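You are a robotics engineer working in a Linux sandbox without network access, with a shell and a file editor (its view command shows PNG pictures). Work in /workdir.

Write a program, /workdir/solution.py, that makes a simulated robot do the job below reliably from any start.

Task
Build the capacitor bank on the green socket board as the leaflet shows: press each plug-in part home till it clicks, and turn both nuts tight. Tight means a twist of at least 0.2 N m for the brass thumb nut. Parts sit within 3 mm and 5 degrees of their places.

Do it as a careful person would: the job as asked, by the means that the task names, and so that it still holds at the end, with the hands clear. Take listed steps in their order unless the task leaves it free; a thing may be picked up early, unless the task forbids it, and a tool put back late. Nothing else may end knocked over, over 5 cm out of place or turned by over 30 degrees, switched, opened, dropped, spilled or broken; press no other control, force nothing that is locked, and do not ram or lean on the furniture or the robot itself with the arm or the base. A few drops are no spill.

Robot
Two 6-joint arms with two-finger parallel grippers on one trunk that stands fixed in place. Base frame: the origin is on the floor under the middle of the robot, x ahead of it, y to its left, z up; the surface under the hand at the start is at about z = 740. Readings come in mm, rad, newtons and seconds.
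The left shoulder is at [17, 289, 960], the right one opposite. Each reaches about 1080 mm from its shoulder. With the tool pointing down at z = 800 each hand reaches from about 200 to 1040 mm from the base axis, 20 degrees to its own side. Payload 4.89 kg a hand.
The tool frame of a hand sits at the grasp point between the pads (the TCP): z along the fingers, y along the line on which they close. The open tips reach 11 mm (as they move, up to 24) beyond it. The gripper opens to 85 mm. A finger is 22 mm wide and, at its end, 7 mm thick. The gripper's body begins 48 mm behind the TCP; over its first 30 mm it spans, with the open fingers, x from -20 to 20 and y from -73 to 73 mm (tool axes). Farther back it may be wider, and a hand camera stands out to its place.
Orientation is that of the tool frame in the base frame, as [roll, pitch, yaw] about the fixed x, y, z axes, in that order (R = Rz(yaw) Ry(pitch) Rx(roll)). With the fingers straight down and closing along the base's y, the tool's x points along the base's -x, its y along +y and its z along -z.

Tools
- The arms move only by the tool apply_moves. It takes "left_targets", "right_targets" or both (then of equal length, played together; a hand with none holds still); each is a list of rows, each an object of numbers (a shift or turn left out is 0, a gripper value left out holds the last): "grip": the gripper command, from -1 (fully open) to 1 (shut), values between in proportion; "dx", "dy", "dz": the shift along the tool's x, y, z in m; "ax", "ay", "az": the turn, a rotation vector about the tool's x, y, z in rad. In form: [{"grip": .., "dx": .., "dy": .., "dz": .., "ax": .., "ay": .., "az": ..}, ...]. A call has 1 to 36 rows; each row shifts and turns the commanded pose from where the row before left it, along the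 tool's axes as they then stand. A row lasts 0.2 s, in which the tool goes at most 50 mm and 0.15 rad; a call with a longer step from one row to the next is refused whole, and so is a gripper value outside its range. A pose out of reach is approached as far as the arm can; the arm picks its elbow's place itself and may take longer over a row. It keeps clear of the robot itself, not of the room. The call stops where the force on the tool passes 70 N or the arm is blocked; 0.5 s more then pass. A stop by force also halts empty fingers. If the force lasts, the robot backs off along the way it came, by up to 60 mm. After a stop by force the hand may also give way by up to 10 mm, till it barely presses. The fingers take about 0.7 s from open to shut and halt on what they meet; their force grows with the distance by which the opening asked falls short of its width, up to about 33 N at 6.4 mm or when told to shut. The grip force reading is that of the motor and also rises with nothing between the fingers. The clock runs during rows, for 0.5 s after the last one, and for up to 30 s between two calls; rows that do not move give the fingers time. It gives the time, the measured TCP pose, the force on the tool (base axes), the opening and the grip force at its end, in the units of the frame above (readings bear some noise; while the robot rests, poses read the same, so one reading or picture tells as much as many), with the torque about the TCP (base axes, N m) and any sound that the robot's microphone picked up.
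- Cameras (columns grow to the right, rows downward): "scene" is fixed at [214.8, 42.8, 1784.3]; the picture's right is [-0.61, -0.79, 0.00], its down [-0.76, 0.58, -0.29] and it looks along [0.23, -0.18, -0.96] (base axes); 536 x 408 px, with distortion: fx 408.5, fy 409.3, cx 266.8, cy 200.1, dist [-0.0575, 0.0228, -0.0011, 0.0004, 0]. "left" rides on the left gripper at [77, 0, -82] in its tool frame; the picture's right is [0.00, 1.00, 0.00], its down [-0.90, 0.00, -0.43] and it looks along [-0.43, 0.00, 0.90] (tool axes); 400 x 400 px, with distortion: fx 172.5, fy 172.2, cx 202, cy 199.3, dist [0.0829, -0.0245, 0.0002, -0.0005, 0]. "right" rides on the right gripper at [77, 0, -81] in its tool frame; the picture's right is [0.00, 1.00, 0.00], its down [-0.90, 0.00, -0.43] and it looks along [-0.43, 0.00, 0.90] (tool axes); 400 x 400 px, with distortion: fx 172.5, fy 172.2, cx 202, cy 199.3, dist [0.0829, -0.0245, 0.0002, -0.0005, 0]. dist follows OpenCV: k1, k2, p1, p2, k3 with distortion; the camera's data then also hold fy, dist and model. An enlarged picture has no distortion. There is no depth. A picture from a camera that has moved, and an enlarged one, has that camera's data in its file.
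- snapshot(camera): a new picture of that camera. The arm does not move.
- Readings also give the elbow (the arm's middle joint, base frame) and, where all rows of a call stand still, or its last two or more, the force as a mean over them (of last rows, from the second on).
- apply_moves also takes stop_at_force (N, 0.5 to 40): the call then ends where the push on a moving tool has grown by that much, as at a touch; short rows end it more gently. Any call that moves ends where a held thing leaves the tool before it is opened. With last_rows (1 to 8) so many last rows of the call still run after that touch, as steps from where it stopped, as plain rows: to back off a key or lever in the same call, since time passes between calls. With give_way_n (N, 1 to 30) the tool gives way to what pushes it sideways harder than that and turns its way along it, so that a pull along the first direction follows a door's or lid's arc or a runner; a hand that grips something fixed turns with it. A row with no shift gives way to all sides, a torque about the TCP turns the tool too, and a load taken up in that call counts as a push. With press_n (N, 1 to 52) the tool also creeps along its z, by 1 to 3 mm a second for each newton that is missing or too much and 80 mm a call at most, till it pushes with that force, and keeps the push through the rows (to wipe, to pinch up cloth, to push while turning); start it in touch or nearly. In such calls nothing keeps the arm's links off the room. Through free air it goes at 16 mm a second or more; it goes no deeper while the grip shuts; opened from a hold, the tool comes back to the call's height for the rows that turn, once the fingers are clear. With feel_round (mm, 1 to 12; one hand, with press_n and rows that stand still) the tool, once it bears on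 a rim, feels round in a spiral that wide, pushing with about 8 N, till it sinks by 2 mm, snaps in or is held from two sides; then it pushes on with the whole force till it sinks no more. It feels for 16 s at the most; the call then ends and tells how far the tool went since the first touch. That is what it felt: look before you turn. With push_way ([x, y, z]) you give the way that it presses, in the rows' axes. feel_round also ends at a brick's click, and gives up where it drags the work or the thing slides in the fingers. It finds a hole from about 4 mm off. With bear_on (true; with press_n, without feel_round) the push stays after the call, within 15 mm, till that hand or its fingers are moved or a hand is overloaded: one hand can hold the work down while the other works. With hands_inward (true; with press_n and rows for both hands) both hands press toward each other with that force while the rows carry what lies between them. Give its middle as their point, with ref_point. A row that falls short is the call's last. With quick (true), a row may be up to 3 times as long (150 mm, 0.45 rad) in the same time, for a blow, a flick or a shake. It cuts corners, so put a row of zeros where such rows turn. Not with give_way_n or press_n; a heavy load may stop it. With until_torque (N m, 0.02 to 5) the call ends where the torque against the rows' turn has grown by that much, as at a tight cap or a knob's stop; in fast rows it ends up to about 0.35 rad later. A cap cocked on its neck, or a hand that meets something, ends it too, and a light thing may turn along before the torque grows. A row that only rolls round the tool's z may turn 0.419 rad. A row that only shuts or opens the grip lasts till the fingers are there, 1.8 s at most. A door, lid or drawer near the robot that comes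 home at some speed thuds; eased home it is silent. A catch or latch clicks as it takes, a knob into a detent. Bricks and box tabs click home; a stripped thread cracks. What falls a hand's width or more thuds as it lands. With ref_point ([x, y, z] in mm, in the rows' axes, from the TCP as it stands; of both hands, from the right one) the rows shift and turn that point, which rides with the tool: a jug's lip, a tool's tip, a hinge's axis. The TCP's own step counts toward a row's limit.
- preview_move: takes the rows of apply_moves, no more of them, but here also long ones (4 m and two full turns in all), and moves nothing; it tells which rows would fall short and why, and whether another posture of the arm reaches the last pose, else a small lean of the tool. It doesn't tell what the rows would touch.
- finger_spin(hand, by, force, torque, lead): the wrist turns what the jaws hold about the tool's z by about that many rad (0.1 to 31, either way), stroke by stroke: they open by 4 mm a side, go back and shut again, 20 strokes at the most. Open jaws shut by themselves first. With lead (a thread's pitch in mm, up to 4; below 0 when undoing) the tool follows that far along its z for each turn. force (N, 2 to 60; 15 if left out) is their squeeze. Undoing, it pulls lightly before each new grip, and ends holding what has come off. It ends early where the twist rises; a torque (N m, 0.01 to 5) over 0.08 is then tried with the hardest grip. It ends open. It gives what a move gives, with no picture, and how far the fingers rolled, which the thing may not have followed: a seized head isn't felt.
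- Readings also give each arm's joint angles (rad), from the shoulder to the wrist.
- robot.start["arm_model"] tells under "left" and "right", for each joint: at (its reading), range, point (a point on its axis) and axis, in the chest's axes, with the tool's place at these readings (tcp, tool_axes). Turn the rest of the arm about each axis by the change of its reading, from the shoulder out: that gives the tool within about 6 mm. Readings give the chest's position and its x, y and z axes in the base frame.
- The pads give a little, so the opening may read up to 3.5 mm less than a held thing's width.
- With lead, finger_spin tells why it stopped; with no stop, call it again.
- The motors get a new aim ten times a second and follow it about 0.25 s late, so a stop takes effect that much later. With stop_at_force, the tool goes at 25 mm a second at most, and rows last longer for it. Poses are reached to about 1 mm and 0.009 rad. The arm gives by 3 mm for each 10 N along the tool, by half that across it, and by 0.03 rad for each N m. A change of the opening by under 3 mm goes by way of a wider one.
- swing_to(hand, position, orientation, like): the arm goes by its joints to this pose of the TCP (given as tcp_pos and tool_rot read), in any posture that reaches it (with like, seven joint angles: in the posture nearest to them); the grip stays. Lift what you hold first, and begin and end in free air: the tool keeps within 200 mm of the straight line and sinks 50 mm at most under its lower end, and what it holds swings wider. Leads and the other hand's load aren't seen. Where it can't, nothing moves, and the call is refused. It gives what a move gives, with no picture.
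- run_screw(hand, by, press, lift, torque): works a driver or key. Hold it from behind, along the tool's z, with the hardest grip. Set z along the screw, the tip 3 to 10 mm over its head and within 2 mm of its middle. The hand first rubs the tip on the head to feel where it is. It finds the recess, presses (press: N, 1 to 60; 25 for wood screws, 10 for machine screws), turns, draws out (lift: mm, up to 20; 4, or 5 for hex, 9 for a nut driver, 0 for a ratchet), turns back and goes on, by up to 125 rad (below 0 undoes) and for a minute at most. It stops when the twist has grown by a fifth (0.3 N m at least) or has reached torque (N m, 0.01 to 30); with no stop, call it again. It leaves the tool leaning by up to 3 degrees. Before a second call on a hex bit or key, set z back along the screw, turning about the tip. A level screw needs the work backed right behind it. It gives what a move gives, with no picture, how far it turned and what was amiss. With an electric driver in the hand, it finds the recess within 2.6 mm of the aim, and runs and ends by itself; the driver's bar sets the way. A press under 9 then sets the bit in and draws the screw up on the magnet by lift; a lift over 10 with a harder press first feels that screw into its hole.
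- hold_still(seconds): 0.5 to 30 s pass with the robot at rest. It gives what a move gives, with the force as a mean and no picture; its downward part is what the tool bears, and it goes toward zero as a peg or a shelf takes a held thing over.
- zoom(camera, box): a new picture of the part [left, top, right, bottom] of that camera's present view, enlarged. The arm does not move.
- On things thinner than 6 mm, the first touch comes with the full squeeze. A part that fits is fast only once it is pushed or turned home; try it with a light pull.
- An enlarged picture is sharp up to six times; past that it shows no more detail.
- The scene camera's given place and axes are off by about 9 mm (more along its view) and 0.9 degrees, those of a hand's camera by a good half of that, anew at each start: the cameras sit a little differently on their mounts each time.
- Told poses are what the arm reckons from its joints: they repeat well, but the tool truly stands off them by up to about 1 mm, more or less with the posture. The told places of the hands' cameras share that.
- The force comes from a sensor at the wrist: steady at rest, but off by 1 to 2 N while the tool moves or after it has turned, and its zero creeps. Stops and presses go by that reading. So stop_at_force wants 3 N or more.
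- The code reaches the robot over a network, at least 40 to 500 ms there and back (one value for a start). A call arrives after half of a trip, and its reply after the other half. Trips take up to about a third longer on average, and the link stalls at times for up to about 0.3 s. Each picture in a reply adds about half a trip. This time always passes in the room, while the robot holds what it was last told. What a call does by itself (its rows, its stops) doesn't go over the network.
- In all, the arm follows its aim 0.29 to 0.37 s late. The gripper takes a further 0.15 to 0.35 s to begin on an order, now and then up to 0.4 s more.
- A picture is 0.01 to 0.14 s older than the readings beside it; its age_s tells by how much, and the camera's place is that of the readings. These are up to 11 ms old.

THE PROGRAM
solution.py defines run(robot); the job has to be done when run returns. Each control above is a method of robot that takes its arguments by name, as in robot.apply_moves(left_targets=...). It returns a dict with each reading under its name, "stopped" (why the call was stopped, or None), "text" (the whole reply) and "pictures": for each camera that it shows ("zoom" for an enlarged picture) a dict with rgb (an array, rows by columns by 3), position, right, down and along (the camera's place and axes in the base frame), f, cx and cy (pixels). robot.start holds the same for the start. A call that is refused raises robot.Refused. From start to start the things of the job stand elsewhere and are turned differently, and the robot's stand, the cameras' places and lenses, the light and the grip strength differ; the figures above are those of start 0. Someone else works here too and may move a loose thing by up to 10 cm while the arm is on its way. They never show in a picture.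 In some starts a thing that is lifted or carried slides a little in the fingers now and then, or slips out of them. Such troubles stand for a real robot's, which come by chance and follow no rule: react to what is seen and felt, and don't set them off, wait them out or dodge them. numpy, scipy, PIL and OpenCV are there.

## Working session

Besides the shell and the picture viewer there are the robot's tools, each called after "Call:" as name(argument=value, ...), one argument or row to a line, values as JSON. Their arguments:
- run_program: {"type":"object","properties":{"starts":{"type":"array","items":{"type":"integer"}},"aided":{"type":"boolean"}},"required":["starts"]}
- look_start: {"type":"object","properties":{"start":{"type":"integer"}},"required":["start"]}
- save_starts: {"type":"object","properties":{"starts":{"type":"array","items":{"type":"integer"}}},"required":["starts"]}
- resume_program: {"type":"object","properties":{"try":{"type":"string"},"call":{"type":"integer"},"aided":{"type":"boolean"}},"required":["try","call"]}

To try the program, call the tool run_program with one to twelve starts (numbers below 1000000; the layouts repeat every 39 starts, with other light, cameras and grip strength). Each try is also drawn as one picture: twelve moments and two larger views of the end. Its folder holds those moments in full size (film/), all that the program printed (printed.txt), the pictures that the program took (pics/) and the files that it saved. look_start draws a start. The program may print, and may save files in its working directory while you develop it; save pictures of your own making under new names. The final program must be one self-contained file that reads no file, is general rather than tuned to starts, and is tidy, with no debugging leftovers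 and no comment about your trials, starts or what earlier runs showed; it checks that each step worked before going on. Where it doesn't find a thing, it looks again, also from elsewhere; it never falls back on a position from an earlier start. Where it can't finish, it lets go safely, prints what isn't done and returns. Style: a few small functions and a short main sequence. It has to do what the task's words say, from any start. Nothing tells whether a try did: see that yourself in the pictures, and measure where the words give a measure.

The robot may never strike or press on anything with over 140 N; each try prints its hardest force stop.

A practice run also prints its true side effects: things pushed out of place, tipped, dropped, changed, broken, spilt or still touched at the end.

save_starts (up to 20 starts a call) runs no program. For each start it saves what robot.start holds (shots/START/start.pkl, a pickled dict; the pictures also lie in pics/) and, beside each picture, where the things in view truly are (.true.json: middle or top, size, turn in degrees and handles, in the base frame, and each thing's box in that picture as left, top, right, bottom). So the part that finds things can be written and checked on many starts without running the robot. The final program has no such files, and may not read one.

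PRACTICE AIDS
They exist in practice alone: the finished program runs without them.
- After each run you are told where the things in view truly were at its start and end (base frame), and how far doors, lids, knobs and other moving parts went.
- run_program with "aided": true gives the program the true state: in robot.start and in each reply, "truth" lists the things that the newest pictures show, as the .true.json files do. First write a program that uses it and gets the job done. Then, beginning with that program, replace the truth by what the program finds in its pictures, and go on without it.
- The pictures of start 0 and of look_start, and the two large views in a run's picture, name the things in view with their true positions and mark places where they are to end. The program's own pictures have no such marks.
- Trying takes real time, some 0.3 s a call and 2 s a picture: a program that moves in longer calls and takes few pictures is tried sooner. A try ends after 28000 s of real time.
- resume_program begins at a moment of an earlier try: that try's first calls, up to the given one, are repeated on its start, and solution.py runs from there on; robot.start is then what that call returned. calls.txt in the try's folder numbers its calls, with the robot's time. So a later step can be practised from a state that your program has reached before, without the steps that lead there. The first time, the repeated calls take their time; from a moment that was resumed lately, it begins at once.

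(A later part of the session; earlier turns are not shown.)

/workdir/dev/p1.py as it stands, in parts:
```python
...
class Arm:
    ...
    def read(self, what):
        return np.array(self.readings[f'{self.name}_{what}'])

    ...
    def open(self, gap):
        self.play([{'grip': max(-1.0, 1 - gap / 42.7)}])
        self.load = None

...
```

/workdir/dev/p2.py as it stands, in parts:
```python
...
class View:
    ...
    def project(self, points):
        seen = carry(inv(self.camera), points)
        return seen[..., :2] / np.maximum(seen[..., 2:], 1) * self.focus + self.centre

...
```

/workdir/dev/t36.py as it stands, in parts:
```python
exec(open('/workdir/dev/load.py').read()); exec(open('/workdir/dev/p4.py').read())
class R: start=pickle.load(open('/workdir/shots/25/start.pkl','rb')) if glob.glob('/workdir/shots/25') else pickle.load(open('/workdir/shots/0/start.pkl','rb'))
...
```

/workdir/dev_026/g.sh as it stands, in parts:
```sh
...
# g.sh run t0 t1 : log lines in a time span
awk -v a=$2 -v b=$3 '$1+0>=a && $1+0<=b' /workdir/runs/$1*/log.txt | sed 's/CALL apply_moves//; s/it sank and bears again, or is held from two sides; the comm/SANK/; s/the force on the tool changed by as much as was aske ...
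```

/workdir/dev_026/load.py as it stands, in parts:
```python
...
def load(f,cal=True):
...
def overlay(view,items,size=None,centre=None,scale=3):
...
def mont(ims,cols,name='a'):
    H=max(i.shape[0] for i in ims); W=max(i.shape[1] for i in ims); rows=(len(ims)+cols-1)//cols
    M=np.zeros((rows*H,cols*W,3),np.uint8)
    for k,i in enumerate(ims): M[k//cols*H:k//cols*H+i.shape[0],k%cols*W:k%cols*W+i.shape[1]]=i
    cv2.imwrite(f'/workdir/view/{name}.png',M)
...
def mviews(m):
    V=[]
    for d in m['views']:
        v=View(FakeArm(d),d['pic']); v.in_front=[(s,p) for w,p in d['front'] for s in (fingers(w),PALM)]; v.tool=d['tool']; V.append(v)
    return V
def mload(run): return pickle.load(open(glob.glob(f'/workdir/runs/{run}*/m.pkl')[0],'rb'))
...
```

Call:
run_program(
  starts=[25,18,26,27,28,29,32,33,34,37,38,31],
  aided=true,
)

```text
start 25: the program ran to its end; ended at 1287 s after 469 calls; force stops 0; side effects: none; picture: runs/028_start25/film.png
truly, at the start (base frame, mm): red clamp bar middle [496.0, -53.0, 755.0], turned -90.0 degrees; yellow tank capacitor middle [416.0, 35.0, 750.0], turned -27.0 degrees; yellow tank capacitor middle [420.0, 101.0, 750.0], turned -127.0 degrees; yellow tank capacitor middle [396.0, 238.0, 750.0], turned 152.0 degrees; yellow tank capacitor middle [810.0, 246.0, 750.0], turned 168.0 degrees; yellow tank capacitor middle [704.0, 175.0, 750.0], turned 85.0 degrees; yellow tank capacitor middle [589.0, 151.0, 750.0], turned -112.0 degrees; blue current sensor middle [700.0, 75.0, 748.0], turned -121.0 degrees; white bleeder resistor middle [524.0, -258.0, 753.0], turned 122.0 degrees; brass thumb nut middle [380.0, -23.0, 749.0], turned -150.0 degrees; brass thumb nut middle [709.0, -112.0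, 749.0], turned -99.0 degrees; bar rest middle [496.0, -53.0, 745.0], turned -90.0 degrees; antistatic pad middle [652.0, -246.0, 747.0], turned -90.0 degrees; socket board middle [600.0, -20.0, 778.0], turned -90.0 degrees; antistatic pad middle [652.0, 208.0, 747.0], turned -90.0 degrees; antistatic pad middle [540.0, 209.0, 747.0], turned -93.0 degrees
truly, at the end (base frame, mm): red clamp bar middle [617.0, -21.0, 800.0], turned -89.0 degrees; yellow tank capacitor middle [617.0, -63.0, 774.0], turned 91.0 degrees; yellow tank capacitor middle [617.0, -91.0, 774.0], turned -89.0 degrees; yellow tank capacitor middle [615.0, 49.0, 775.0], turned -89.0 degrees; yellow tank capacitor middle [616.0, -7.0, 774.0], turned 91.0 degrees; yellow tank capacitor middle [616.0, 21.0, 774.0], turned -89.0 degrees; yellow tank capacitor middle [616.0, -35.0, 774.0], turned 91.0 degrees; blue current sensor middle [558.0, 31.0, 776.0], turned -90.0 degrees; white bleeder resistor middle [559.0, -73.0, 767.0], turned 91.0 degrees; brass thumb nut middle [617.0, -123.0, 814.0], turned -164.0 degrees; brass thumb nut middle [615.0, 81.0, 814.0], turned -111.0 degrees; yellow patch lead middle [526.0, -464.0, 743.0]; yellow patch plug middle [640.0, -431.0, 747.0], turned -90.0 degrees; orange patch lead middle [526.0, -582.0, 743.0]; antistatic pad middle [540.0, 209.0, 747.0], turned -93.0 degrees; yellow patch plug middle [640.0, -497.0, 747.0], turned -90.0 degrees
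Trouble: the capacitor needs a better grip.
The capacitor bank is built.

start 18: the program ran to its end; ended at 1239 s after 473 calls; force stops 0; side effects: none; picture: runs/028_start18/film.png
truly, at the start (base frame, mm): red clamp bar middle [541.0, 54.0, 755.0], turned -90.0 degrees; yellow tank capacitor middle [795.0, 320.0, 750.0], turned -95.0 degrees; yellow tank capacitor middle [473.0, 46.0, 750.0], turned -98.0 degrees; yellow tank capacitor middle [444.0, 198.0, 750.0], turned 122.0 degrees; yellow tank capacitor middle [774.0, 83.0, 750.0], turned -22.0 degrees; yellow tank capacitor middle [523.0, 343.0, 750.0], turned -21.0 degrees; yellow tank capacitor middle [492.0, 298.0, 750.0], turned 157.0 degrees; blue current sensor middle [558.0, -180.0, 748.0], turned 151.0 degrees; white bleeder resistor middle [628.0, -138.0, 753.0], turned -66.0 degrees; brass thumb nut middle [534.0, -261.0, 749.0], turned -79.0 degrees; brass thumb nut middle [426.0, -98.0, 749.0], turned 130.0 degrees; antistatic pad middle [702.0, 258.0, 747.0], turned -90.0 degrees; antistatic pad middle [595.0, 258.0, 747.0], turned -90.0 degrees; yellow patch plug middle [691.0, -381.0, 747.0], turned -90.0 degrees; small parts carton middle [875.0, -342.0, 785.0], turned -88.0 degrees; antistatic pad middle [702.0, -196.0, 747.0], turned -90.0 degrees
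truly, at the end (base frame, mm): red clamp bar middle [669.0, 31.0, 800.0], turned -89.0 degrees; yellow tank capacitor middle [670.0, 17.0, 774.0], turned 90.0 degrees; yellow tank capacitor middle [669.0, 45.0, 774.0], turned 90.0 degrees; yellow tank capacitor middle [669.0, 101.0, 774.0], turned 90.0 degrees; yellow tank capacitor middle [670.0, 73.0, 775.0], turned -90.0 degrees; yellow tank capacitor middle [669.0, -11.0, 774.0], turned -90.0 degrees; yellow tank capacitor middle [669.0, -39.0, 774.0], turned -90.0 degrees; blue current sensor middle [611.0, 82.0, 776.0], turned -90.0 degrees; white bleeder resistor middle [612.0, -22.0, 767.0], turned -90.0 degrees; brass thumb nut middle [669.0, 133.0, 814.0], turned -102.0 degrees; brass thumb nut middle [670.0, -71.0, 814.0], turned 108.0 degrees; yellow patch lead middle [576.0, -414.0, 743.0]; orange patch lead middle [576.0, -532.0, 743.0]; antistatic pad middle [595.0, 258.0, 747.0], turned -90.0 degrees; yellow patch plug middle [691.0, -381.0, 747.0], turned -90.0 degrees; yellow patch plug middle [691.0, -447.0, 747.0], turned -90.0 degrees
Trouble: the capacitor is no longer where it was.
The capacitor bank is built.

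start 26: the program ran to its end; ended at 1259 s after 458 calls; force stops 0; side effects: none; picture: runs/028_start26/film.png
truly, at the start (base frame, mm): red clamp bar middle [538.0, 50.0, 755.0], turned -96.0 degrees; yellow tank capacitor middle [418.0, 227.0, 750.0], turned -150.0 degrees; yellow tank capacitor middle [476.0, 3.0, 750.0], turned -58.0 degrees; yellow tank capacitor middle [748.0, 39.0, 750.0], turned 67.0 degrees; yellow tank capacitor middle [702.0, 331.0, 767.0], turned -88.0 degrees; yellow tank capacitor middle [762.0, 108.0, 750.0], turned -66.0 degrees; yellow tank capacitor middle [422.0, 139.0, 750.0], turned -111.0 degrees; blue current sensor middle [537.0, -110.0, 748.0], turned -130.0 degrees; white bleeder resistor middle [411.0, -61.0, 753.0], turned -148.0 degrees; brass thumb nut middle [525.0, -176.0, 749.0], turned 126.0 degrees; brass thumb nut middle [768.0, -302.0, 749.0], turned -97.0 degrees; antistatic pad middle [595.0, 258.0, 747.0], turned -90.0 degrees; antistatic pad middle [702.0, -196.0, 747.0], turned -90.0 degrees; yellow patch plug middle [690.0, -381.0, 747.0], turned -90.0 degrees; antistatic pad middle [704.0, 281.0, 747.0], turned -88.0 degrees; small parts carton middle [875.0, -258.0, 785.0], turned -90.0 degrees
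truly, at the end (base frame, mm): red clamp bar middle [668.0, 30.0, 800.0], turned -90.0 degrees; yellow tank capacitor middle [669.0, 72.0, 774.0], turned 90.0 degrees; yellow tank capacitor middle [669.0, -40.0, 774.0], turned 90.0 degrees; yellow tank capacitor middle [669.0, 16.0, 774.0], turned -90.0 degrees; yellow tank capacitor middle [669.0, 44.0, 774.0], turned -90.0 degrees; yellow tank capacitor middle [669.0, -12.0, 775.0], turned -90.0 degrees; yellow tank capacitor middle [669.0, 100.0, 774.0], turned -90.0 degrees; blue current sensor middle [611.0, 82.0, 776.0], turned 90.0 degrees; white bleeder resistor middle [611.0, -22.0, 767.0], turned -90.0 degrees; brass thumb nut middle [669.0, 132.0, 814.0], turned 99.0 degrees; brass thumb nut middle [669.0, -72.0, 814.0], turned -124.0 degrees; yellow patch lead middle [576.0, -414.0, 743.0]; orange patch lead middle [576.0, -532.0, 743.0]; antistatic pad middle [595.0, 258.0, 747.0], turned -90.0 degrees; yellow patch plug middle [690.0, -381.0, 747.0], turned -90.0 degrees; yellow patch plug middle [690.0, -447.0, 747.0], turned -90.0 degrees
Trouble: the capacitor is no longer where it was.
The capacitor bank is built.

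start 27: the program ran to its end; ended at 1174 s after 441 calls; force stops 0; side effects: none; picture: runs/028_start27/film.png
truly, at the start (base frame, mm): red clamp bar middle [543.0, -3.0, 755.0], turned -93.0 degrees; yellow tank capacitor middle [434.0, -44.0, 750.0], turned -170.0 degrees; yellow tank capacitor middle [539.0, 226.0, 750.0], turned -92.0 degrees; yellow tank capacitor middle [429.0, 230.0, 750.0], turned -132.0 degrees; yellow tank capacitor middle [442.0, 119.0, 750.0], turned -123.0 degrees; yellow tank capacitor middle [485.0, 207.0, 750.0], turned -145.0 degrees; yellow tank capacitor middle [778.0, 0.0, 750.0], turned 31.0 degrees; blue current sensor middle [624.0, -286.0, 748.0], turned 116.0 degrees; white bleeder resistor middle [754.0, -262.0, 753.0], turned -108.0 degrees; brass thumb nut middle [544.0, -235.0, 749.0], turned 101.0 degrees; brass thumb nut middle [452.0, -132.0, 749.0], turned -53.0 degrees; antistatic pad middle [702.0, -246.0, 747.0], turned -90.0 degrees; yellow patch lead middle [576.0, -464.0, 743.0]; yellow patch plug middle [690.0, -431.0, 747.0], turned -90.0 degrees; antistatic pad middle [609.0, 222.0, 747.0], turned -98.0 degrees; yellow patch plug middle [690.0, -497.0, 747.0], turned -90.0 degrees
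truly, at the end (base frame, mm): red clamp bar middle [669.0, -20.0, 800.0], turned -91.0 degrees; yellow tank capacitor middle [670.0, 49.0, 774.0], turned 89.0 degrees; yellow tank capacitor middle [667.0, -63.0, 775.0], turned -91.0 degrees; yellow tank capacitor middle [668.0, -35.0, 774.0], turned -91.0 degrees; yellow tank capacitor middle [669.0, 21.0, 774.0], turned -91.0 degrees; yellow tank capacitor middle [667.0, -91.0, 774.0], turned -91.0 degrees; yellow tank capacitor middle [669.0, -7.0, 774.0], turned 89.0 degrees; blue current sensor middle [611.0, 32.0, 776.0], turned 89.0 degrees; white bleeder resistor middle [609.0, -72.0, 767.0], turned -91.0 degrees; brass thumb nut middle [670.0, 81.0, 814.0], turned 75.0 degrees; brass thumb nut middle [667.0, -123.0, 814.0], turned -75.0 degrees; yellow patch lead middle [576.0, -464.0, 743.0]; orange patch lead middle [576.0, -582.0, 743.0]; antistatic pad middle [609.0, 222.0, 747.0], turned -98.0 degrees; yellow patch plug middle [690.0, -431.0, 747.0], turned -90.0 degrees; yellow patch plug middle [690.0, -497.0, 747.0], turned -90.0 degrees
The capacitor bank is built.

start 28: the program ran to its end; ended at 1325 s after 442 calls; force stops 0; side effects: none; picture: runs/028_start28/film.png
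truly, at the start (base frame, mm): red clamp bar middle [491.0, 26.0, 755.0], turned -92.0 degrees; yellow tank capacitor middle [416.0, 57.0, 750.0], turned -92.0 degrees; yellow tank capacitor middle [719.0, 117.0, 750.0], turned -57.0 degrees; yellow tank capacitor middle [360.0, 136.0, 750.0], turned -16.0 degrees; yellow tank capacitor middle [719.0, 301.0, 750.0], turned 69.0 degrees; yellow tank capacitor middle [453.0, 159.0, 750.0], turned 50.0 degrees; yellow tank capacitor middle [679.0, 169.0, 750.0], turned -44.0 degrees; blue current sensor middle [521.0, -268.0, 748.0], turned 5.0 degrees; white bleeder resistor middle [594.0, -149.0, 753.0], turned -147.0 degrees; brass thumb nut middle [432.0, -7.0, 749.0], turned 77.0 degrees; brass thumb nut middle [532.0, -180.0, 749.0], turned 38.0 degrees; antistatic pad middle [619.0, 254.0, 747.0], turned -92.0 degrees; antistatic pad middle [545.0, 258.0, 747.0], turned -90.0 degrees; antistatic pad middle [652.0, -196.0, 747.0], turned -90.0 degrees; socket board middle [600.0, 30.0, 778.0], turned -90.0 degrees; bar rest middle [491.0, 26.0, 745.0], turned -92.0 degrees
truly, at the end (base frame, mm): red clamp bar middle [619.0, 30.0, 800.0], turned -90.0 degrees; yellow tank capacitor middle [620.0, 44.0, 774.0], turned 90.0 degrees; yellow tank capacitor middle [619.0, -12.0, 774.0], turned 90.0 degrees; yellow tank capacitor middle [619.0, 100.0, 774.0], turned -90.0 degrees; yellow tank capacitor middle [619.0, 72.0, 774.0], turned 90.0 degrees; yellow tank capacitor middle [619.0, -40.0, 774.0], turned -90.0 degrees; yellow tank capacitor middle [619.0, 16.0, 774.0], turned -90.0 degrees; blue current sensor middle [561.0, 82.0, 776.0], turned 90.0 degrees; white bleeder resistor middle [562.0, -22.0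, 767.0], turned -90.0 degrees; brass thumb nut middle [620.0, -72.0, 814.0], turned 65.0 degrees; brass thumb nut middle [619.0, 132.0, 814.0], turned 12.0 degrees; yellow patch lead middle [526.0, -414.0, 743.0]; orange patch lead middle [526.0, -532.0, 743.0]; antistatic pad middle [545.0, 258.0, 747.0], turned -90.0 degrees; yellow patch plug middle [640.0, -381.0, 747.0], turned -90.0 degrees; yellow patch plug middle [640.0, -447.0, 747.0], turned -90.0 degrees
The capacitor bank is built.

start 29: the program ran to its end; ended at 1233 s after 475 calls; force stops 0; side effects: none; picture: runs/028_start29/film.png
truly, at the start (base frame, mm): red clamp bar middle [493.0, -13.0, 755.0], turned -88.0 degrees; yellow tank capacitor middle [431.0, 193.0, 750.0], turned 28.0 degrees; yellow tank capacitor middle [371.0, 33.0, 750.0], turned -110.0 degrees; yellow tank capacitor middle [415.0, -181.0, 750.0], turned -2.0 degrees; yellow tank capacitor middle [717.0, 171.0, 750.0], turned -88.0 degrees; yellow tank capacitor middle [610.0, 166.0, 755.0], turned 180.0 degrees; yellow tank capacitor middle [753.0, 231.0, 750.0], turned 95.0 degrees; blue current sensor middle [688.0, -361.0, 748.0], turned 76.0 degrees; white bleeder resistor middle [500.0, -214.0, 753.0], turned 73.0 degrees; brass thumb nut middle [340.0, -109.0, 749.0], turned -131.0 degrees; brass thumb nut middle [367.0, -44.0, 749.0], turned -41.0 degrees; antistatic pad middle [652.0, -246.0, 747.0], turned -90.0 degrees; small parts carton middle [825.0, -308.0, 785.0], turned -90.0 degrees; antistatic pad middle [654.0, 208.0, 747.0], turned -88.0 degrees; small parts carton middle [825.0, -392.0, 785.0], turned -88.0 degrees; small parts carton middle [825.0, -308.0, 755.0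], turned -88.0 degrees
truly, at the end (base frame, mm): red clamp bar middle [619.0, -21.0, 800.0], turned -90.0 degrees; yellow tank capacitor middle [619.0, 50.0, 774.0], turned -90.0 degrees; yellow tank capacitor middle [619.0, -34.0, 774.0], turned 90.0 degrees; yellow tank capacitor middle [619.0, 22.0, 774.0], turned -90.0 degrees; yellow tank capacitor middle [619.0, -90.0, 774.0], turned -90.0 degrees; yellow tank capacitor middle [619.0, -6.0, 774.0], turned 90.0 degrees; yellow tank capacitor middle [619.0, -62.0, 774.0], turned -90.0 degrees; blue current sensor middle [561.0, 32.0, 776.0], turned -90.0 degrees; white bleeder resistor middle [561.0, -72.0, 767.0], turned 90.0 degrees; brass thumb nut middle [619.0, 82.0, 814.0], turned 130.0 degrees; brass thumb nut middle [619.0, -122.0, 814.0], turned -65.0 degrees; yellow patch lead middle [526.0, -464.0, 743.0]; yellow patch plug middle [640.0, -431.0, 747.0], turned -90.0 degrees; orange patch lead middle [526.0, -582.0, 743.0]; yellow patch plug middle [640.0, -497.0, 747.0], turned -90.0 degrees; antistatic pad middle [545.0, 208.0, 747.0], turned -90.0 degrees
Trouble: the clamp bar needs a better grip.
Trouble: the fingers did not get hold of a loose thumb nut.
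The capacitor bank is built.

start 32: the program ran to its end; ended at 1244 s after 475 calls; force stops 0; side effects: none; picture: runs/028_start32/film.png
truly, at the start (base frame, mm): red clamp bar middle [578.0, 80.0, 755.0], turned -90.0 degrees; yellow tank capacitor middle [522.0, 124.0, 750.0], turned -54.0 degrees; yellow tank capacitor middle [560.0, 309.0, 750.0], turned 90.0 degrees; yellow tank capacitor middle [504.0, 346.0, 750.0], turned 163.0 degrees; yellow tank capacitor middle [466.0, 238.0, 750.0], turned -168.0 degrees; yellow tank capacitor middle [808.0, 306.0, 750.0], turned 27.0 degrees; yellow tank capacitor middle [797.0, 109.0, 750.0], turned 105.0 degrees; blue current sensor middle [631.0, -147.0, 748.0], turned 149.0 degrees; white bleeder resistor middle [853.0, -162.0, 753.0], turned -63.0 degrees; brass thumb nut middle [480.0, -6.0, 749.0], turned -122.0 degrees; brass thumb nut middle [823.0, -284.0, 749.0], turned 153.0 degrees; antistatic pad middle [645.0, 308.0, 747.0], turned -90.0 degrees; antistatic pad middle [752.0, -146.0, 747.0], turned -90.0 degrees; bar rest middle [578.0, 80.0, 745.0], turned -90.0 degrees; antistatic pad middle [743.0, 308.0, 747.0], turned -89.0 degrees; yellow patch lead middle [626.0, -364.0, 743.0]
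truly, at the end (base frame, mm): red clamp bar middle [719.0, 79.0, 800.0], turned -90.0 degrees; yellow tank capacitor middle [719.0, 10.0, 774.0], turned 90.0 degrees; yellow tank capacitor middle [719.0, 38.0, 774.0], turned -90.0 degrees; yellow tank capacitor middle [719.0, 66.0, 774.0], turned -90.0 degrees; yellow tank capacitor middle [719.0, 122.0, 774.0], turned 90.0 degrees; yellow tank capacitor middle [719.0, 150.0, 774.0], turned -90.0 degrees; yellow tank capacitor middle [719.0, 94.0, 774.0], turned 90.0 degrees; blue current sensor middle [661.0, 132.0, 776.0], turned 90.0 degrees; white bleeder resistor middle [661.0, 28.0, 767.0], turned -90.0 degrees; brass thumb nut middle [719.0, 182.0, 814.0], turned -148.0 degrees; brass thumb nut middle [719.0, -22.0, 814.0], turned 98.0 degrees; yellow patch lead middle [626.0, -364.0, 743.0]; orange patch lead middle [626.0, -482.0, 743.0]; antistatic pad middle [645.0, 308.0, 747.0], turned -90.0 degrees; yellow patch plug middle [740.0, -397.0, 747.0], turned -90.0 degrees; orange patch plug middle [740.0, -449.0, 747.0], turned -90.0 degrees
Trouble: the capacitor is no longer where it was.
The capacitor bank is built.

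start 33: the program ran to its end; ended at 1339 s after 535 calls; force stops 0; side effects: none; picture: runs/028_start33/film.png
truly, at the start (base frame, mm): red clamp bar middle [592.0, 26.0, 755.0], turned -91.0 degrees; yellow tank capacitor middle [544.0, 325.0, 750.0], turned 153.0 degrees; yellow tank capacitor middle [790.0, 260.0, 750.0], turned -10.0 degrees; yellow tank capacitor middle [469.0, 360.0, 750.0], turned 152.0 degrees; yellow tank capacitor middle [519.0, 158.0, 750.0], turned 70.0 degrees; yellow tank capacitor middle [697.0, 395.0, 750.0], turned -164.0 degrees; yellow tank capacitor middle [553.0, 41.0, 750.0], turned 120.0 degrees; blue current sensor middle [704.0, -128.0, 748.0], turned 165.0 degrees; white bleeder resistor middle [657.0, -175.0, 753.0], turned 92.0 degrees; brass thumb nut middle [563.0, -221.0, 749.0], turned -128.0 degrees; brass thumb nut middle [576.0, -125.0, 749.0], turned 64.0 degrees; yellow patch lead middle [626.0, -364.0, 743.0]; antistatic pad middle [645.0, 308.0, 747.0], turned -90.0 degrees; antistatic pad middle [720.0, 292.0, 747.0], turned -90.0 degrees; antistatic pad middle [763.0, -174.0, 747.0], turned -73.0 degrees; yellow patch plug middle [740.0, -331.0, 747.0], turned -90.0 degrees
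truly, at the end (base frame, mm): red clamp bar middle [718.0, 80.0, 800.0], turned -90.0 degrees; yellow tank capacitor middle [718.0, 94.0, 774.0], turned -90.0 degrees; yellow tank capacitor middle [718.0, 150.0, 774.0], turned 90.0 degrees; yellow tank capacitor middle [717.0, 122.0, 774.0], turned -90.0 degrees; yellow tank capacitor middle [719.0, 38.0, 775.0], turned -90.0 degrees; yellow tank capacitor middle [718.0, 66.0, 775.0], turned -90.0 degrees; yellow tank capacitor middle [719.0, 10.0, 774.0], turned 90.0 degrees; blue current sensor middle [660.0, 131.0, 776.0], turned 90.0 degrees; white bleeder resistor middle [660.0, 27.0, 767.0], turned 90.0 degrees; brass thumb nut middle [717.0, 182.0, 814.0], turned -151.0 degrees; brass thumb nut middle [719.0, -22.0, 814.0], turned 46.0 degrees; yellow patch lead middle [626.0, -364.0, 743.0]; orange patch lead middle [626.0, -482.0, 743.0]; antistatic pad middle [645.0, 308.0, 747.0], turned -90.0 degrees; yellow patch plug middle [740.0, -397.0, 747.0], turned -90.0 degrees; antistatic pad middle [720.0, 292.0, 747.0], turned -90.0 degrees
Trouble: the capacitor is no longer where it was.
Trouble: the right hand did not get through (stopped in row 1 (right hand): the held thing left the tool; the commanded pose is now the measured one).
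Trouble: the sensor needs a better grip.
The capacitor bank is built.

start 34: the program ran to its end; ended at 1179 s after 449 calls; force stops 0; side effects: none; picture: runs/028_start34/film.png
truly, at the start (base frame, mm): red clamp bar middle [435.0, -4.0, 755.0], turned -109.0 degrees; yellow tank capacitor middle [582.0, 328.0, 750.0], turned 2.0 degrees; yellow tank capacitor middle [715.0, -31.0, 750.0], turned -127.0 degrees; yellow tank capacitor middle [342.0, 181.0, 750.0], turned 47.0 degrees; yellow tank capacitor middle [719.0, 84.0, 750.0], turned -35.0 degrees; yellow tank capacitor middle [418.0, 234.0, 750.0], turned 99.0 degrees; yellow tank capacitor middle [352.0, 83.0, 750.0], turned -49.0 degrees; blue current sensor middle [493.0, -196.0, 748.0], turned -130.0 degrees; white bleeder resistor middle [570.0, -199.0, 753.0], turned 159.0 degrees; brass thumb nut middle [492.0, -280.0, 749.0], turned -5.0 degrees; brass thumb nut middle [576.0, -138.0, 749.0], turned 60.0 degrees; antistatic pad middle [652.0, -196.0, 747.0], turned -90.0 degrees; yellow patch plug middle [640.0, -381.0, 747.0], turned -90.0 degrees; antistatic pad middle [533.0, 255.0, 747.0], turned -81.0 degrees; small parts carton middle [825.0, -258.0, 785.0], turned -90.0 degrees; socket board middle [600.0, 30.0, 778.0], turned -90.0 degrees
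truly, at the end (base frame, mm): red clamp bar middle [619.0, 30.0, 800.0], turned -90.0 degrees; yellow tank capacitor middle [619.0, -39.0, 774.0], turned -90.0 degrees; yellow tank capacitor middle [619.0, -11.0, 774.0], turned 90.0 degrees; yellow tank capacitor middle [619.0, 73.0, 774.0], turned -90.0 degrees; yellow tank capacitor middle [619.0, 17.0, 774.0], turned -90.0 degrees; yellow tank capacitor middle [618.0, 101.0, 774.0], turned -90.0 degrees; yellow tank capacitor middle [618.0, 45.0, 774.0], turned 90.0 degrees; blue current sensor middle [560.0, 82.0, 776.0], turned -89.0 degrees; white bleeder resistor middle [561.0, -22.0, 767.0], turned 90.0 degrees; brass thumb nut middle [618.0, 133.0, 814.0], turned -43.0 degrees; brass thumb nut middle [620.0, -71.0, 814.0], turned 26.0 degrees; yellow patch lead middle [526.0, -414.0, 743.0]; orange patch lead middle [526.0, -532.0, 743.0]; antistatic pad middle [533.0, 255.0, 747.0], turned -81.0 degrees; yellow patch plug middle [640.0, -381.0, 747.0], turned -90.0 degrees; yellow patch plug middle [640.0, -447.0, 747.0], turned -90.0 degrees
The capacitor bank is built.

start 37: the program ran to its end; ended at 1213 s after 452 calls; force stops 0; side effects: none; picture: runs/028_start37/film.png
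truly, at the start (base frame, mm): red clamp bar middle [532.0, -42.0, 755.0], turned -94.0 degrees; yellow tank capacitor middle [422.0, 113.0, 750.0], turned 173.0 degrees; yellow tank capacitor middle [460.0, -151.0, 750.0], turned 113.0 degrees; yellow tank capacitor middle [496.0, 202.0, 750.0], turned 43.0 degrees; yellow tank capacitor middle [763.0, 224.0, 750.0], turned 141.0 degrees; yellow tank capacitor middle [745.0, 35.0, 750.0], turned 63.0 degrees; yellow tank capacitor middle [652.0, 153.0, 750.0], turned -24.0 degrees; blue current sensor middle [501.0, -264.0, 748.0], turned -87.0 degrees; white bleeder resistor middle [586.0, -230.0, 753.0], turned 51.0 degrees; brass thumb nut middle [757.0, -351.0, 749.0], turned 71.0 degrees; brass thumb nut middle [444.0, -237.0, 749.0], turned -81.0 degrees; antistatic pad middle [705.0, 158.0, 747.0], turned -89.0 degrees; antistatic pad middle [588.0, 159.0, 747.0], turned -93.0 degrees; socket board middle [650.0, -70.0, 778.0], turned -90.0 degrees; bar rest middle [532.0, -42.0, 745.0], turned -94.0 degrees; antistatic pad middle [702.0, -296.0, 747.0], turned -90.0 degrees
truly, at the end (base frame, mm): red clamp bar middle [669.0, -71.0, 800.0], turned -90.0 degrees; yellow tank capacitor middle [670.0, -28.0, 774.0], turned -90.0 degrees; yellow tank capacitor middle [670.0, -140.0, 774.0], turned -90.0 degrees; yellow tank capacitor middle [670.0, -112.0, 774.0], turned -90.0 degrees; yellow tank capacitor middle [669.0, 0.0, 774.0], turned 90.0 degrees; yellow tank capacitor middle [670.0, -84.0, 774.0], turned 90.0 degrees; yellow tank capacitor middle [670.0, -56.0, 774.0], turned -90.0 degrees; blue current sensor middle [612.0, -18.0, 776.0], turned -90.0 degrees; white bleeder resistor middle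 [612.0, -122.0, 767.0], turned 90.0 degrees; brass thumb nut middle [670.0, 32.0, 814.0], turned 48.0 degrees; brass thumb nut middle [670.0, -172.0, 814.0], turned -106.0 degrees; yellow patch lead middle [576.0, -514.0, 743.0]; yellow patch plug middle [690.0, -481.0, 747.0], turned -90.0 degrees; orange patch lead middle [576.0, -632.0, 743.0]; antistatic pad middle [702.0, -296.0, 747.0], turned -90.0 degrees; antistatic pad middle [588.0, 159.0, 747.0], turned -93.0 degrees
The capacitor bank is built.

start 38: the program ran to its end; ended at 1355 s after 551 calls; force stops 0; side effects: none; picture: runs/028_start38/film.png
truly, at the start (base frame, mm): red clamp bar middle [536.0, 56.0, 755.0], turned -82.0 degrees; yellow tank capacitor middle [453.0, 35.0, 750.0], turned 93.0 degrees; yellow tank capacitor middle [775.0, 75.0, 750.0], turned 121.0 degrees; yellow tank capacitor middle [392.0, 208.0, 750.0], turned -6.0 degrees; yellow tank capacitor middle [802.0, 228.0, 750.0], turned -4.0 degrees; yellow tank capacitor middle [481.0, 284.0, 750.0], turned -51.0 degrees; yellow tank capacitor middle [789.0, -99.0, 750.0], turned 136.0 degrees; blue current sensor middle [591.0, -333.0, 748.0], turned 96.0 degrees; white bleeder resistor middle [485.0, -136.0, 753.0], turned -84.0 degrees; brass thumb nut middle [509.0, -198.0, 749.0], turned -65.0 degrees; brass thumb nut middle [594.0, -208.0, 749.0], turned -49.0 degrees; antistatic pad middle [702.0, -196.0, 747.0], turned -90.0 degrees; antistatic pad middle [702.0, 258.0, 747.0], turned -90.0 degrees; antistatic pad middle [595.0, 258.0, 747.0], turned -90.0 degrees; yellow patch plug middle [690.0, -381.0, 747.0], turned -90.0 degrees; yellow patch lead middle [576.0, -414.0, 743.0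]
truly, at the end (base frame, mm): red clamp bar middle [669.0, 31.0, 800.0], turned -90.0 degrees; yellow tank capacitor middle [668.0, 44.0, 774.0], turned 90.0 degrees; yellow tank capacitor middle [669.0, 16.0, 774.0], turned -90.0 degrees; yellow tank capacitor middle [669.0, -12.0, 774.0], turned -90.0 degrees; yellow tank capacitor middle [669.0, 72.0, 774.0], turned -90.0 degrees; yellow tank capacitor middle [668.0, 100.0, 774.0], turned 90.0 degrees; yellow tank capacitor middle [669.0, -40.0, 774.0], turned -90.0 degrees; blue current sensor middle [610.0, 82.0, 776.0], turned -90.0 degrees; white bleeder resistor middle [611.0, -22.0, 767.0], turned -90.0 degrees; brass thumb nut middle [669.0, -72.0, 814.0], turned -91.0 degrees; brass thumb nut middle [668.0, 132.0, 814.0], turned -74.0 degrees; yellow patch lead middle [576.0, -414.0, 743.0]; orange patch lead middle [576.0, -532.0, 743.0]; antistatic pad middle [595.0, 258.0, 747.0], turned -90.0 degrees; yellow patch plug middle [690.0, -381.0, 747.0], turned -90.0 degrees; yellow patch plug middle [690.0, -447.0, 747.0], turned -90.0 degrees
Trouble: no thumb nut could be lifted.
Trouble: no thumb nut could be lifted.
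The capacitor bank is built.

start 31: the program ran to its end; ended at 1140 s after 435 calls; force stops 0; side effects: none; picture: runs/028_start31/film.png
truly, at the start (base frame, mm): red clamp bar middle [478.0, -20.0, 755.0], turned -90.0 degrees; yellow tank capacitor middle [393.0, 169.0, 750.0], turned -146.0 degrees; yellow tank capacitor middle [787.0, 221.0, 750.0], turned 154.0 degrees; yellow tank capacitor middle [487.0, 176.0, 750.0], turned 68.0 degrees; yellow tank capacitor middle [747.0, 272.0, 750.0], turned -82.0 degrees; yellow tank capacitor middle [330.0, 3.0, 750.0], turned -153.0 degrees; yellow tank capacitor middle [736.0, 37.0, 750.0], turned -6.0 degrees; blue current sensor middle [586.0, -370.0, 748.0], turned 155.0 degrees; white bleeder resistor middle [453.0, -176.0, 753.0], turned 0.0 degrees; brass thumb nut middle [488.0, -298.0, 749.0], turned 176.0 degrees; brass thumb nut middle [421.0, -75.0, 749.0], turned -79.0 degrees; antistatic pad middle [652.0, -246.0, 747.0], turned -90.0 degrees; antistatic pad middle [652.0, 208.0, 747.0], turned -90.0 degrees; antistatic pad middle [545.0, 208.0, 747.0], turned -90.0 degrees; socket board middle [600.0, -20.0, 778.0], turned -90.0 degrees; small parts carton middle [825.0, -308.0, 785.0], turned -90.0 degrees
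truly, at the end (base frame, mm): red clamp bar middle [621.0, -19.0, 800.0], turned -90.0 degrees; yellow tank capacitor middle [620.0, -6.0, 774.0], turned -90.0 degrees; yellow tank capacitor middle [620.0, -62.0, 774.0], turned 90.0 degrees; yellow tank capacitor middle [620.0, 22.0, 774.0], turned -90.0 degrees; yellow tank capacitor middle [620.0, -90.0, 774.0], turned 90.0 degrees; yellow tank capacitor middle [620.0, -34.0, 774.0], turned 90.0 degrees; yellow tank capacitor middle [620.0, 50.0, 774.0], turned -90.0 degrees; blue current sensor middle [562.0, 32.0, 776.0], turned 91.0 degrees; white bleeder resistor middle [562.0, -72.0, 767.0], turned 90.0 degrees; brass thumb nut middle [620.0, 82.0, 814.0], turned 151.0 degrees; brass thumb nut middle [620.0, -122.0, 814.0], turned -120.0 degrees; yellow patch lead middle [526.0, -464.0, 743.0]; yellow patch plug middle [640.0, -431.0, 747.0], turned -90.0 degrees; orange patch lead middle [526.0, -582.0, 743.0]; yellow patch plug middle [640.0, -497.0, 747.0], turned -90.0 degrees; antistatic pad middle [545.0, 208.0, 747.0], turned -90.0 degrees
The capacitor bank is built.
```

```bash
cd /workdir; for s in 25 29 33 38; do echo == $s; grep -n -B4 -A1 "TROUBLE\|EXCEPTION" runs/028_start$s/log.txt | sed 's/CALL apply_moves//; s/capacitor/cap/g' | cut -c1-210; done; grep -h END runs/028_*/log.txt
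```

```text
== 25
25-  245 #123  plate [599.7 -20.3] 0.95 yaw -0.07 [([600.0, -20.0], -90.0)]
26-  256 #128  inspect cap [813.2 245.5 750.4] 1.00 [([814.0, 245.0, 749.0], 0.97, 'err [-0.4 -0.3 -0.6] tilt 90.0/90')]
27-  256 #128 PICK cap [813.6 244.9 749.4] sc 0.97 l w32 lean90.0 u8.0 d0.0 a136 tilt 15 play 7 c8.6 -> aside
28-  268 #133   pick_up ag 1.00 moved [-0.1  0.1  0.2] 0.2 err [-0.4 -0.2 -0.4] tilt 89.9/90
29:  276 #137 TROUBLE in attempt the cap needs a better grip gaps [32, 51]
30-  291 #143    l {'stop_at_force': 4} stop: the force on the tool changed by as much as was asked; the c heard: None tcp [398.1, -123.0, 774.3] F [0.0, 0.1, 1.5] gap 32.0 []
== 29
90-  649 #352 PICK clamp bar [492.6 -12.9 755.8] sc 0.99 r w22 lean0.0 u-0.0 d3.0 a132 tilt 0 play 7 c3.5 -> direct
91-  657 #356   pick_up ag 1.00 moved [-0.2 -0.3 -0.2] 0.4 err [-0.5 -0.3  0.6] tilt 0.4/0
92-  667 #362  measure r 1 w22 lean2.8 u0.7 d-1.8 a28 moved [ 0.7 -0.1  4.8] 2.8 ag 0.92 gap 22.0 err [ 0.1  0.2 -4.1] tilt 3.2/0
93-  667 #362  set_in False at [ 0.4  1.7 33.6]
94:  667 #362 TROUBLE in attempt the clamp bar needs a better grip gaps [25, 22]
95-  678 #367    r {'stop_at_force': 4} stop: the force on the tool changed by as much as was asked; the c heard: None tcp [492.7, -13.0, 779.8] F [-1.0, -0.1, 0.2] gap 22.0 []
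--
106-  729 #398  plate [598.5 -20.3] 0.83 yaw 0.18 [([600.0, -20.0], -90.0)]
107-  733 #402  inspect thumb nut [ 340.2 -109.7  750.8] 1.00 [([340.0, -109.0, 750.0], 0.99, 'err [ 0.  -0.1  0.5] tilt 0.0/0')]
108-  733 #402 PICK thumb nut [ 340.  -109.1  749.5] sc 0.99 r w26 lean0.0 u0.0 d3.0 a100 tilt 0 play 7 c4.6 -> direct
109-  741 #406   pick_up ag 0.92 moved [-0.1 -0.1  0.1] 0.1 err [-0.1 -0.2  0.6] tilt 0.1/0
110:  750 #411 TROUBLE in pick_up the fingers did not get hold of a loose thumb nut gaps [25, 39]
111-  754 #414  plate [598.4 -20. ] 0.83 yaw 0.08 [([600.0, -20.0], -90.0)]
== 33
15-  160 #86  inspect cap [472.5 356.5 751.1] 1.00 [([473.0, 357.0, 750.0], 0.99, 'err [ 0.5 -0.6 -0.4] tilt 90.0/90')]
16-  160 #86 PICK cap [473.  357.5 749.6] sc 0.99 l w42 lean90.0 u-15.0 d7.0 a168 tilt 0 play 7 c4.6 -> w42 lean0.0 u0.0 d0.0 a256
17-  171 #91   pick_up ag 0.00 moved [-0.  0.  0.] 0.1 
18-  188 #108 STOCK board [699.9  79.7 762. ] leaflet [866.9 137.7] [('bar', 592, 26, 0.97), ('cap', 400, 373, 1.0), ('cap', 548, 322, 1.0), ('cap', 694, 398, 1.0), ('cap', 516, 153, 0.99), ('cap', 557, 40, 0.9
19:  188 #108 TROUBLE in pick_up the cap is no longer where it was gaps [85, 85]
20-  214 #111  plate [699.8  79.8] 0.95 yaw -0.00 [([700.0, 80.0], -90.0)]
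--
77-  590 #325  inspect sensor [ 704.5 -123.9  749.1] 0.90 [([705.0, -123.0, 749.0], 0.96, 'err [-0.2  0.7  0.9] tilt 90.0/90')]
78-  590 #325 PICK sensor [ 704.8 -123.4  748.9] sc 0.96 r w34 lean90.0 u-8.0 d-0.0 a60 tilt 30 play 7 c10.8 -> aside
79-  598 #329   pick_up ag 0.94 moved [ 0.1  0.  -0.1] 0.1 err [-0.1  0.7  0.8] tilt 89.9/90
80-  605 #333    r {} stop: the held thing left the tool; the commanded pose is now the  heard: None tcp [709.1, -124.9, 783.3] F [0.7, -0.6, -0.2] gap 0.0 []
81:  605 #333 TROUBLE in pick_up the right hand did not get through (stopped in row 1 (right hand): the held thing left the tool; the commanded pose is now the measured one) gaps [52, 0]
82-  623 #351 STOCK board [699.9  79.7 762. ] leaflet [867.9 137.7] [('bar', 592, 26, 0.97), ('sen', 705, -122, 0.94), ('nut', 562, -222, 1.0), ('nut', 575, -126, 1.0), ('nut', 736, -336, 0.78), ('nut', 914, -2
--
84-  650 #359  occupant None
85-  658 #364  inspect sensor [ 704.7 -121.7  748.9] 0.94 [([705.0, -122.0, 749.0], 0.95, 'err [-0.  -0.4  0.7] tilt 90.0/90')]
86-  658 #364 PICK sensor [ 705.1 -121.6  748.7] sc 0.95 r w34 lean90.0 u-8.0 d0.0 a60 tilt 30 play 7 c11.0 -> aside
87-  670 #369   pick_up ag 0.94 moved [-0.2  0.   0.1] 0.2 err [-0.2 -0.4  0.9] tilt 90.0/90
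88:  678 #373 TROUBLE in attempt the sensor needs a better grip gaps [85, 34]
89-  689 #376    r {'stop_at_force': 4} stop: the force on the tool changed by as much as was asked; the c heard: None tcp [503.1, -85.8, 773.3] F [-0.4, 0.2, 0.2] gap 34.0 []
== 38
114-  982 #440  inspect thumb nut [ 869.  -373.7  753. ] 0.71 []
115-  990 #445  inspect thumb nut [ 687.4 -448.1  753.4] 0.70 []
116-  996 #450  inspect thumb nut [ 862.2 -319.6  752.5] 0.63 []
117- 1016 #466 STOCK board [648.5  29.  761.5] leaflet [832.5 102. ] [('nut', 686, -384, 0.94), ('nut', 686, -449, 0.91), ('nut', 861, -320, 0.61), ('nut', 858, -239, 0.52), ('nut', 864, -365, 0.52), ('nut', 94
118: 1016 #466 TROUBLE in choose no thumb nut could be lifted gaps [85, 84]
119- 1032 #469  plate [647.7  29.2] 0.74 yaw 0.57 [([649.0, 30.0], -90.0)]
--
124- 1061 #491  inspect thumb nut [ 857.7 -239.4  749.4] 0.52 []
125- 1071 #496  inspect thumb nut [ 864.1 -364.9  752.8] 0.52 []
126- 1079 #500  inspect thumb nut [ 944.1 -318.   753.4] 0.51 []
127- 1100 #516 STOCK board [648.5  29.  761.5] leaflet [832.5 102. ] [('nut', 509, -199, 1.0), ('nut', 687, -445, 0.78), ('nut', 862, -285, 0.67), ('nut', 859, -240, 0.64), ('nut', 687, -382, 0.62), ('nut', 952
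128: 1100 #516 TROUBLE in choose no thumb nut could be lifted gaps [85, 84]
129- 1115 #519  plate [647.6  29.1] 0.73 yaw 0.63 [([649.0, 30.0], -90.0)]
 1239 #473 END real 2342 rss 550
 1287 #469 END real 2246 rss 535
 1259 #458 END real 2479 rss 542
 1174 #441 END real 2427 rss 524
 1325 #442 END real 2406 rss 524
 1233 #475 END real 2370 rss 524
 1140 #435 END real 2130 rss 524
 1244 #475 END real 2285 rss 550
 1339 #535 END real 2550 rss 547
 1179 #449 END real 2273 rss 524
 1213 #452 END real 2253 rss 524
 1355 #551 END real 2518 rss 637
```

```bash
cd /workdir; grep -n STOCK runs/028_start38/log.txt | cut -c1-700; sed -n 108,135p runs/028_start38/log.txt | cut -c1-200; python - <<'E'
exec(open('/workdir/dev/load.py').read())
M=mload('028_start38'); ims=[]
for m in [m for m in M if m['tag']=='survey']:
    V=mviews(m)
    for v in V:
        p=v.project(np.array([509,-198,749.]))
        if (p>0).all() and (p<400).all():
            im=overlay(v,[],scale=1); cv2.circle(im,tuple(p.round().astype(int)),18,(0,0,255),1); ims.append(cv2.putText(im,'%.0f'%m['t'],(3,14),0,.5,(0,0,255),1))
mont(ims,3)
E
```

```text
2:   53 #38 STOCK board [649.8  29.9 761.5] leaflet [832.8 102.9] [('bar', 536, 56, 0.97), ('cap', 478, 288, 1.0), ('cap', 805, 228, 1.0), ('cap', 452, 39, 0.99), ('cap', 774, 79, 0.97), ('cap', 387, 208, 0.97), ('cap', 792, -102, 0.94), ('sen', 596, -333, 0.93), ('nut', 595, -208, 1.0), ('nut', 688, -381, 0.81), ('nut', 858, -237, 0.74), ('nut', 869, -374, 0.71), ('nut', 687, -448, 0.7), ('nut', 862, -320, 0.63), ('nut', 947, -328, 0.56), ('nut', 946, -374, 0.55), ('nut', 860, -279, 0.52), ('res', 485, -136, 0.93), ('res', 505, -200, 0.69)]
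117: 1016 #466 STOCK board [648.5  29.  761.5] leaflet [832.5 102. ] [('nut', 686, -384, 0.94), ('nut', 686, -449, 0.91), ('nut', 861, -320, 0.61), ('nut', 858, -239, 0.52), ('nut', 864, -365, 0.52), ('nut', 944, -318, 0.51)]
127: 1100 #516 STOCK board [648.5  29.  761.5] leaflet [832.5 102. ] [('nut', 509, -199, 1.0), ('nut', 687, -445, 0.78), ('nut', 862, -285, 0.67), ('nut', 859, -240, 0.64), ('nut', 687, -382, 0.62), ('nut', 952, -237, 0.55), ('nut', 945, -384, 0.55), ('nut', 874, -235, 0.52)]
  949 #414  done tighten
  952 #417   let_go ag 0.86 moved [-0.2  0.5  1.1] 0.2 err [-0.4 -0.4  0.6] tilt 0.1/0
  955 #420  plate [648.4  29.6] 0.85 yaw 0.29 [([649.0, 30.0], -90.0)]
  961 #425  inspect thumb nut [ 508.3 -198.4  749.6] 1.00 []
  966 #430  inspect thumb nut [ 687.8 -381.   752.8] 0.81 []
  973 #435  inspect thumb nut [ 857.8 -237.3  753.6] 0.74 []
  982 #440  inspect thumb nut [ 869.  -373.7  753. ] 0.71 []
  990 #445  inspect thumb nut [ 687.4 -448.1  753.4] 0.70 []
  996 #450  inspect thumb nut [ 862.2 -319.6  752.5] 0.63 []
 1016 #466 STOCK board [648.5  29.  761.5] leaflet [832.5 102. ] [('nut', 686, -384, 0.94), ('nut', 686, -449, 0.91), ('nut', 861, -320, 0.61), ('nut', 858, -239, 0.52), ('nut', 864, -365, 0.52), ('nu
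 1016 #466 TROUBLE in choose no thumb nut could be lifted gaps [85, 84]
 1032 #469  plate [647.7  29.2] 0.74 yaw 0.57 [([649.0, 30.0], -90.0)]
 1040 #474  occupant None
 1046 #479  inspect thumb nut [ 686.  -383.7  750.3] 0.94 []
 1050 #483  inspect thumb nut [ 685.5 -449.4  749.4] 0.91 []
 1055 #487  inspect thumb nut [ 860.9 -320.1  749.1] 0.61 []
 1061 #491  inspect thumb nut [ 857.7 -239.4  749.4] 0.52 []
 1071 #496  inspect thumb nut [ 864.1 -364.9  752.8] 0.52 []
 1079 #500  inspect thumb nut [ 944.1 -318.   753.4] 0.51 []
 1100 #516 STOCK board [648.5  29.  761.5] leaflet [832.5 102. ] [('nut', 509, -199, 1.0), ('nut', 687, -445, 0.78), ('nut', 862, -285, 0.67), ('nut', 859, -240, 0.64), ('nut', 687, -382, 0.62), ('nut
 1100 #516 TROUBLE in choose no thumb nut could be lifted gaps [85, 84]
 1115 #519  plate [647.6  29.1] 0.73 yaw 0.63 [([649.0, 30.0], -90.0)]
 1124 #525  occupant None
 1128 #529  inspect thumb nut [ 509.  -199.   747.5] 1.00 [([508.0, -198.0, 749.0], 0.99, 'err [-0.7 -0.5 -0.1] tilt 0.0/0')]
 1128 #529 PICK thumb nut [ 508.3 -198.5  748.9] sc 0.99 r w26 lean0.0 u0.0 d3.0 a100 tilt 0 play 7 c4.6 -> direct
 1135 #533   pick_up ag 0.96 moved [-0.1  0.1  0. ] 0.1 err [-0.8 -0.4 -0. ] tilt 0.1/0
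 1144 #539  measure r 1 w26 lean0.0 u-0.1 d3.1 a100 moved [-0.1  0.  -0.1] 0.0 ag 0.99 gap 26.1 err [-0.7 -0.   0.5] tilt 0.1/0
 1157 #542   CALL apply_moves r {'press_n': 9, 'feel_round': 3} stop: it sank and bears again, or is held from two sides; the comm heard: None tcp [667.8, -71.3, 841.0] F [-0.9, -0.1, 1.1] gap 25.5 ['
```

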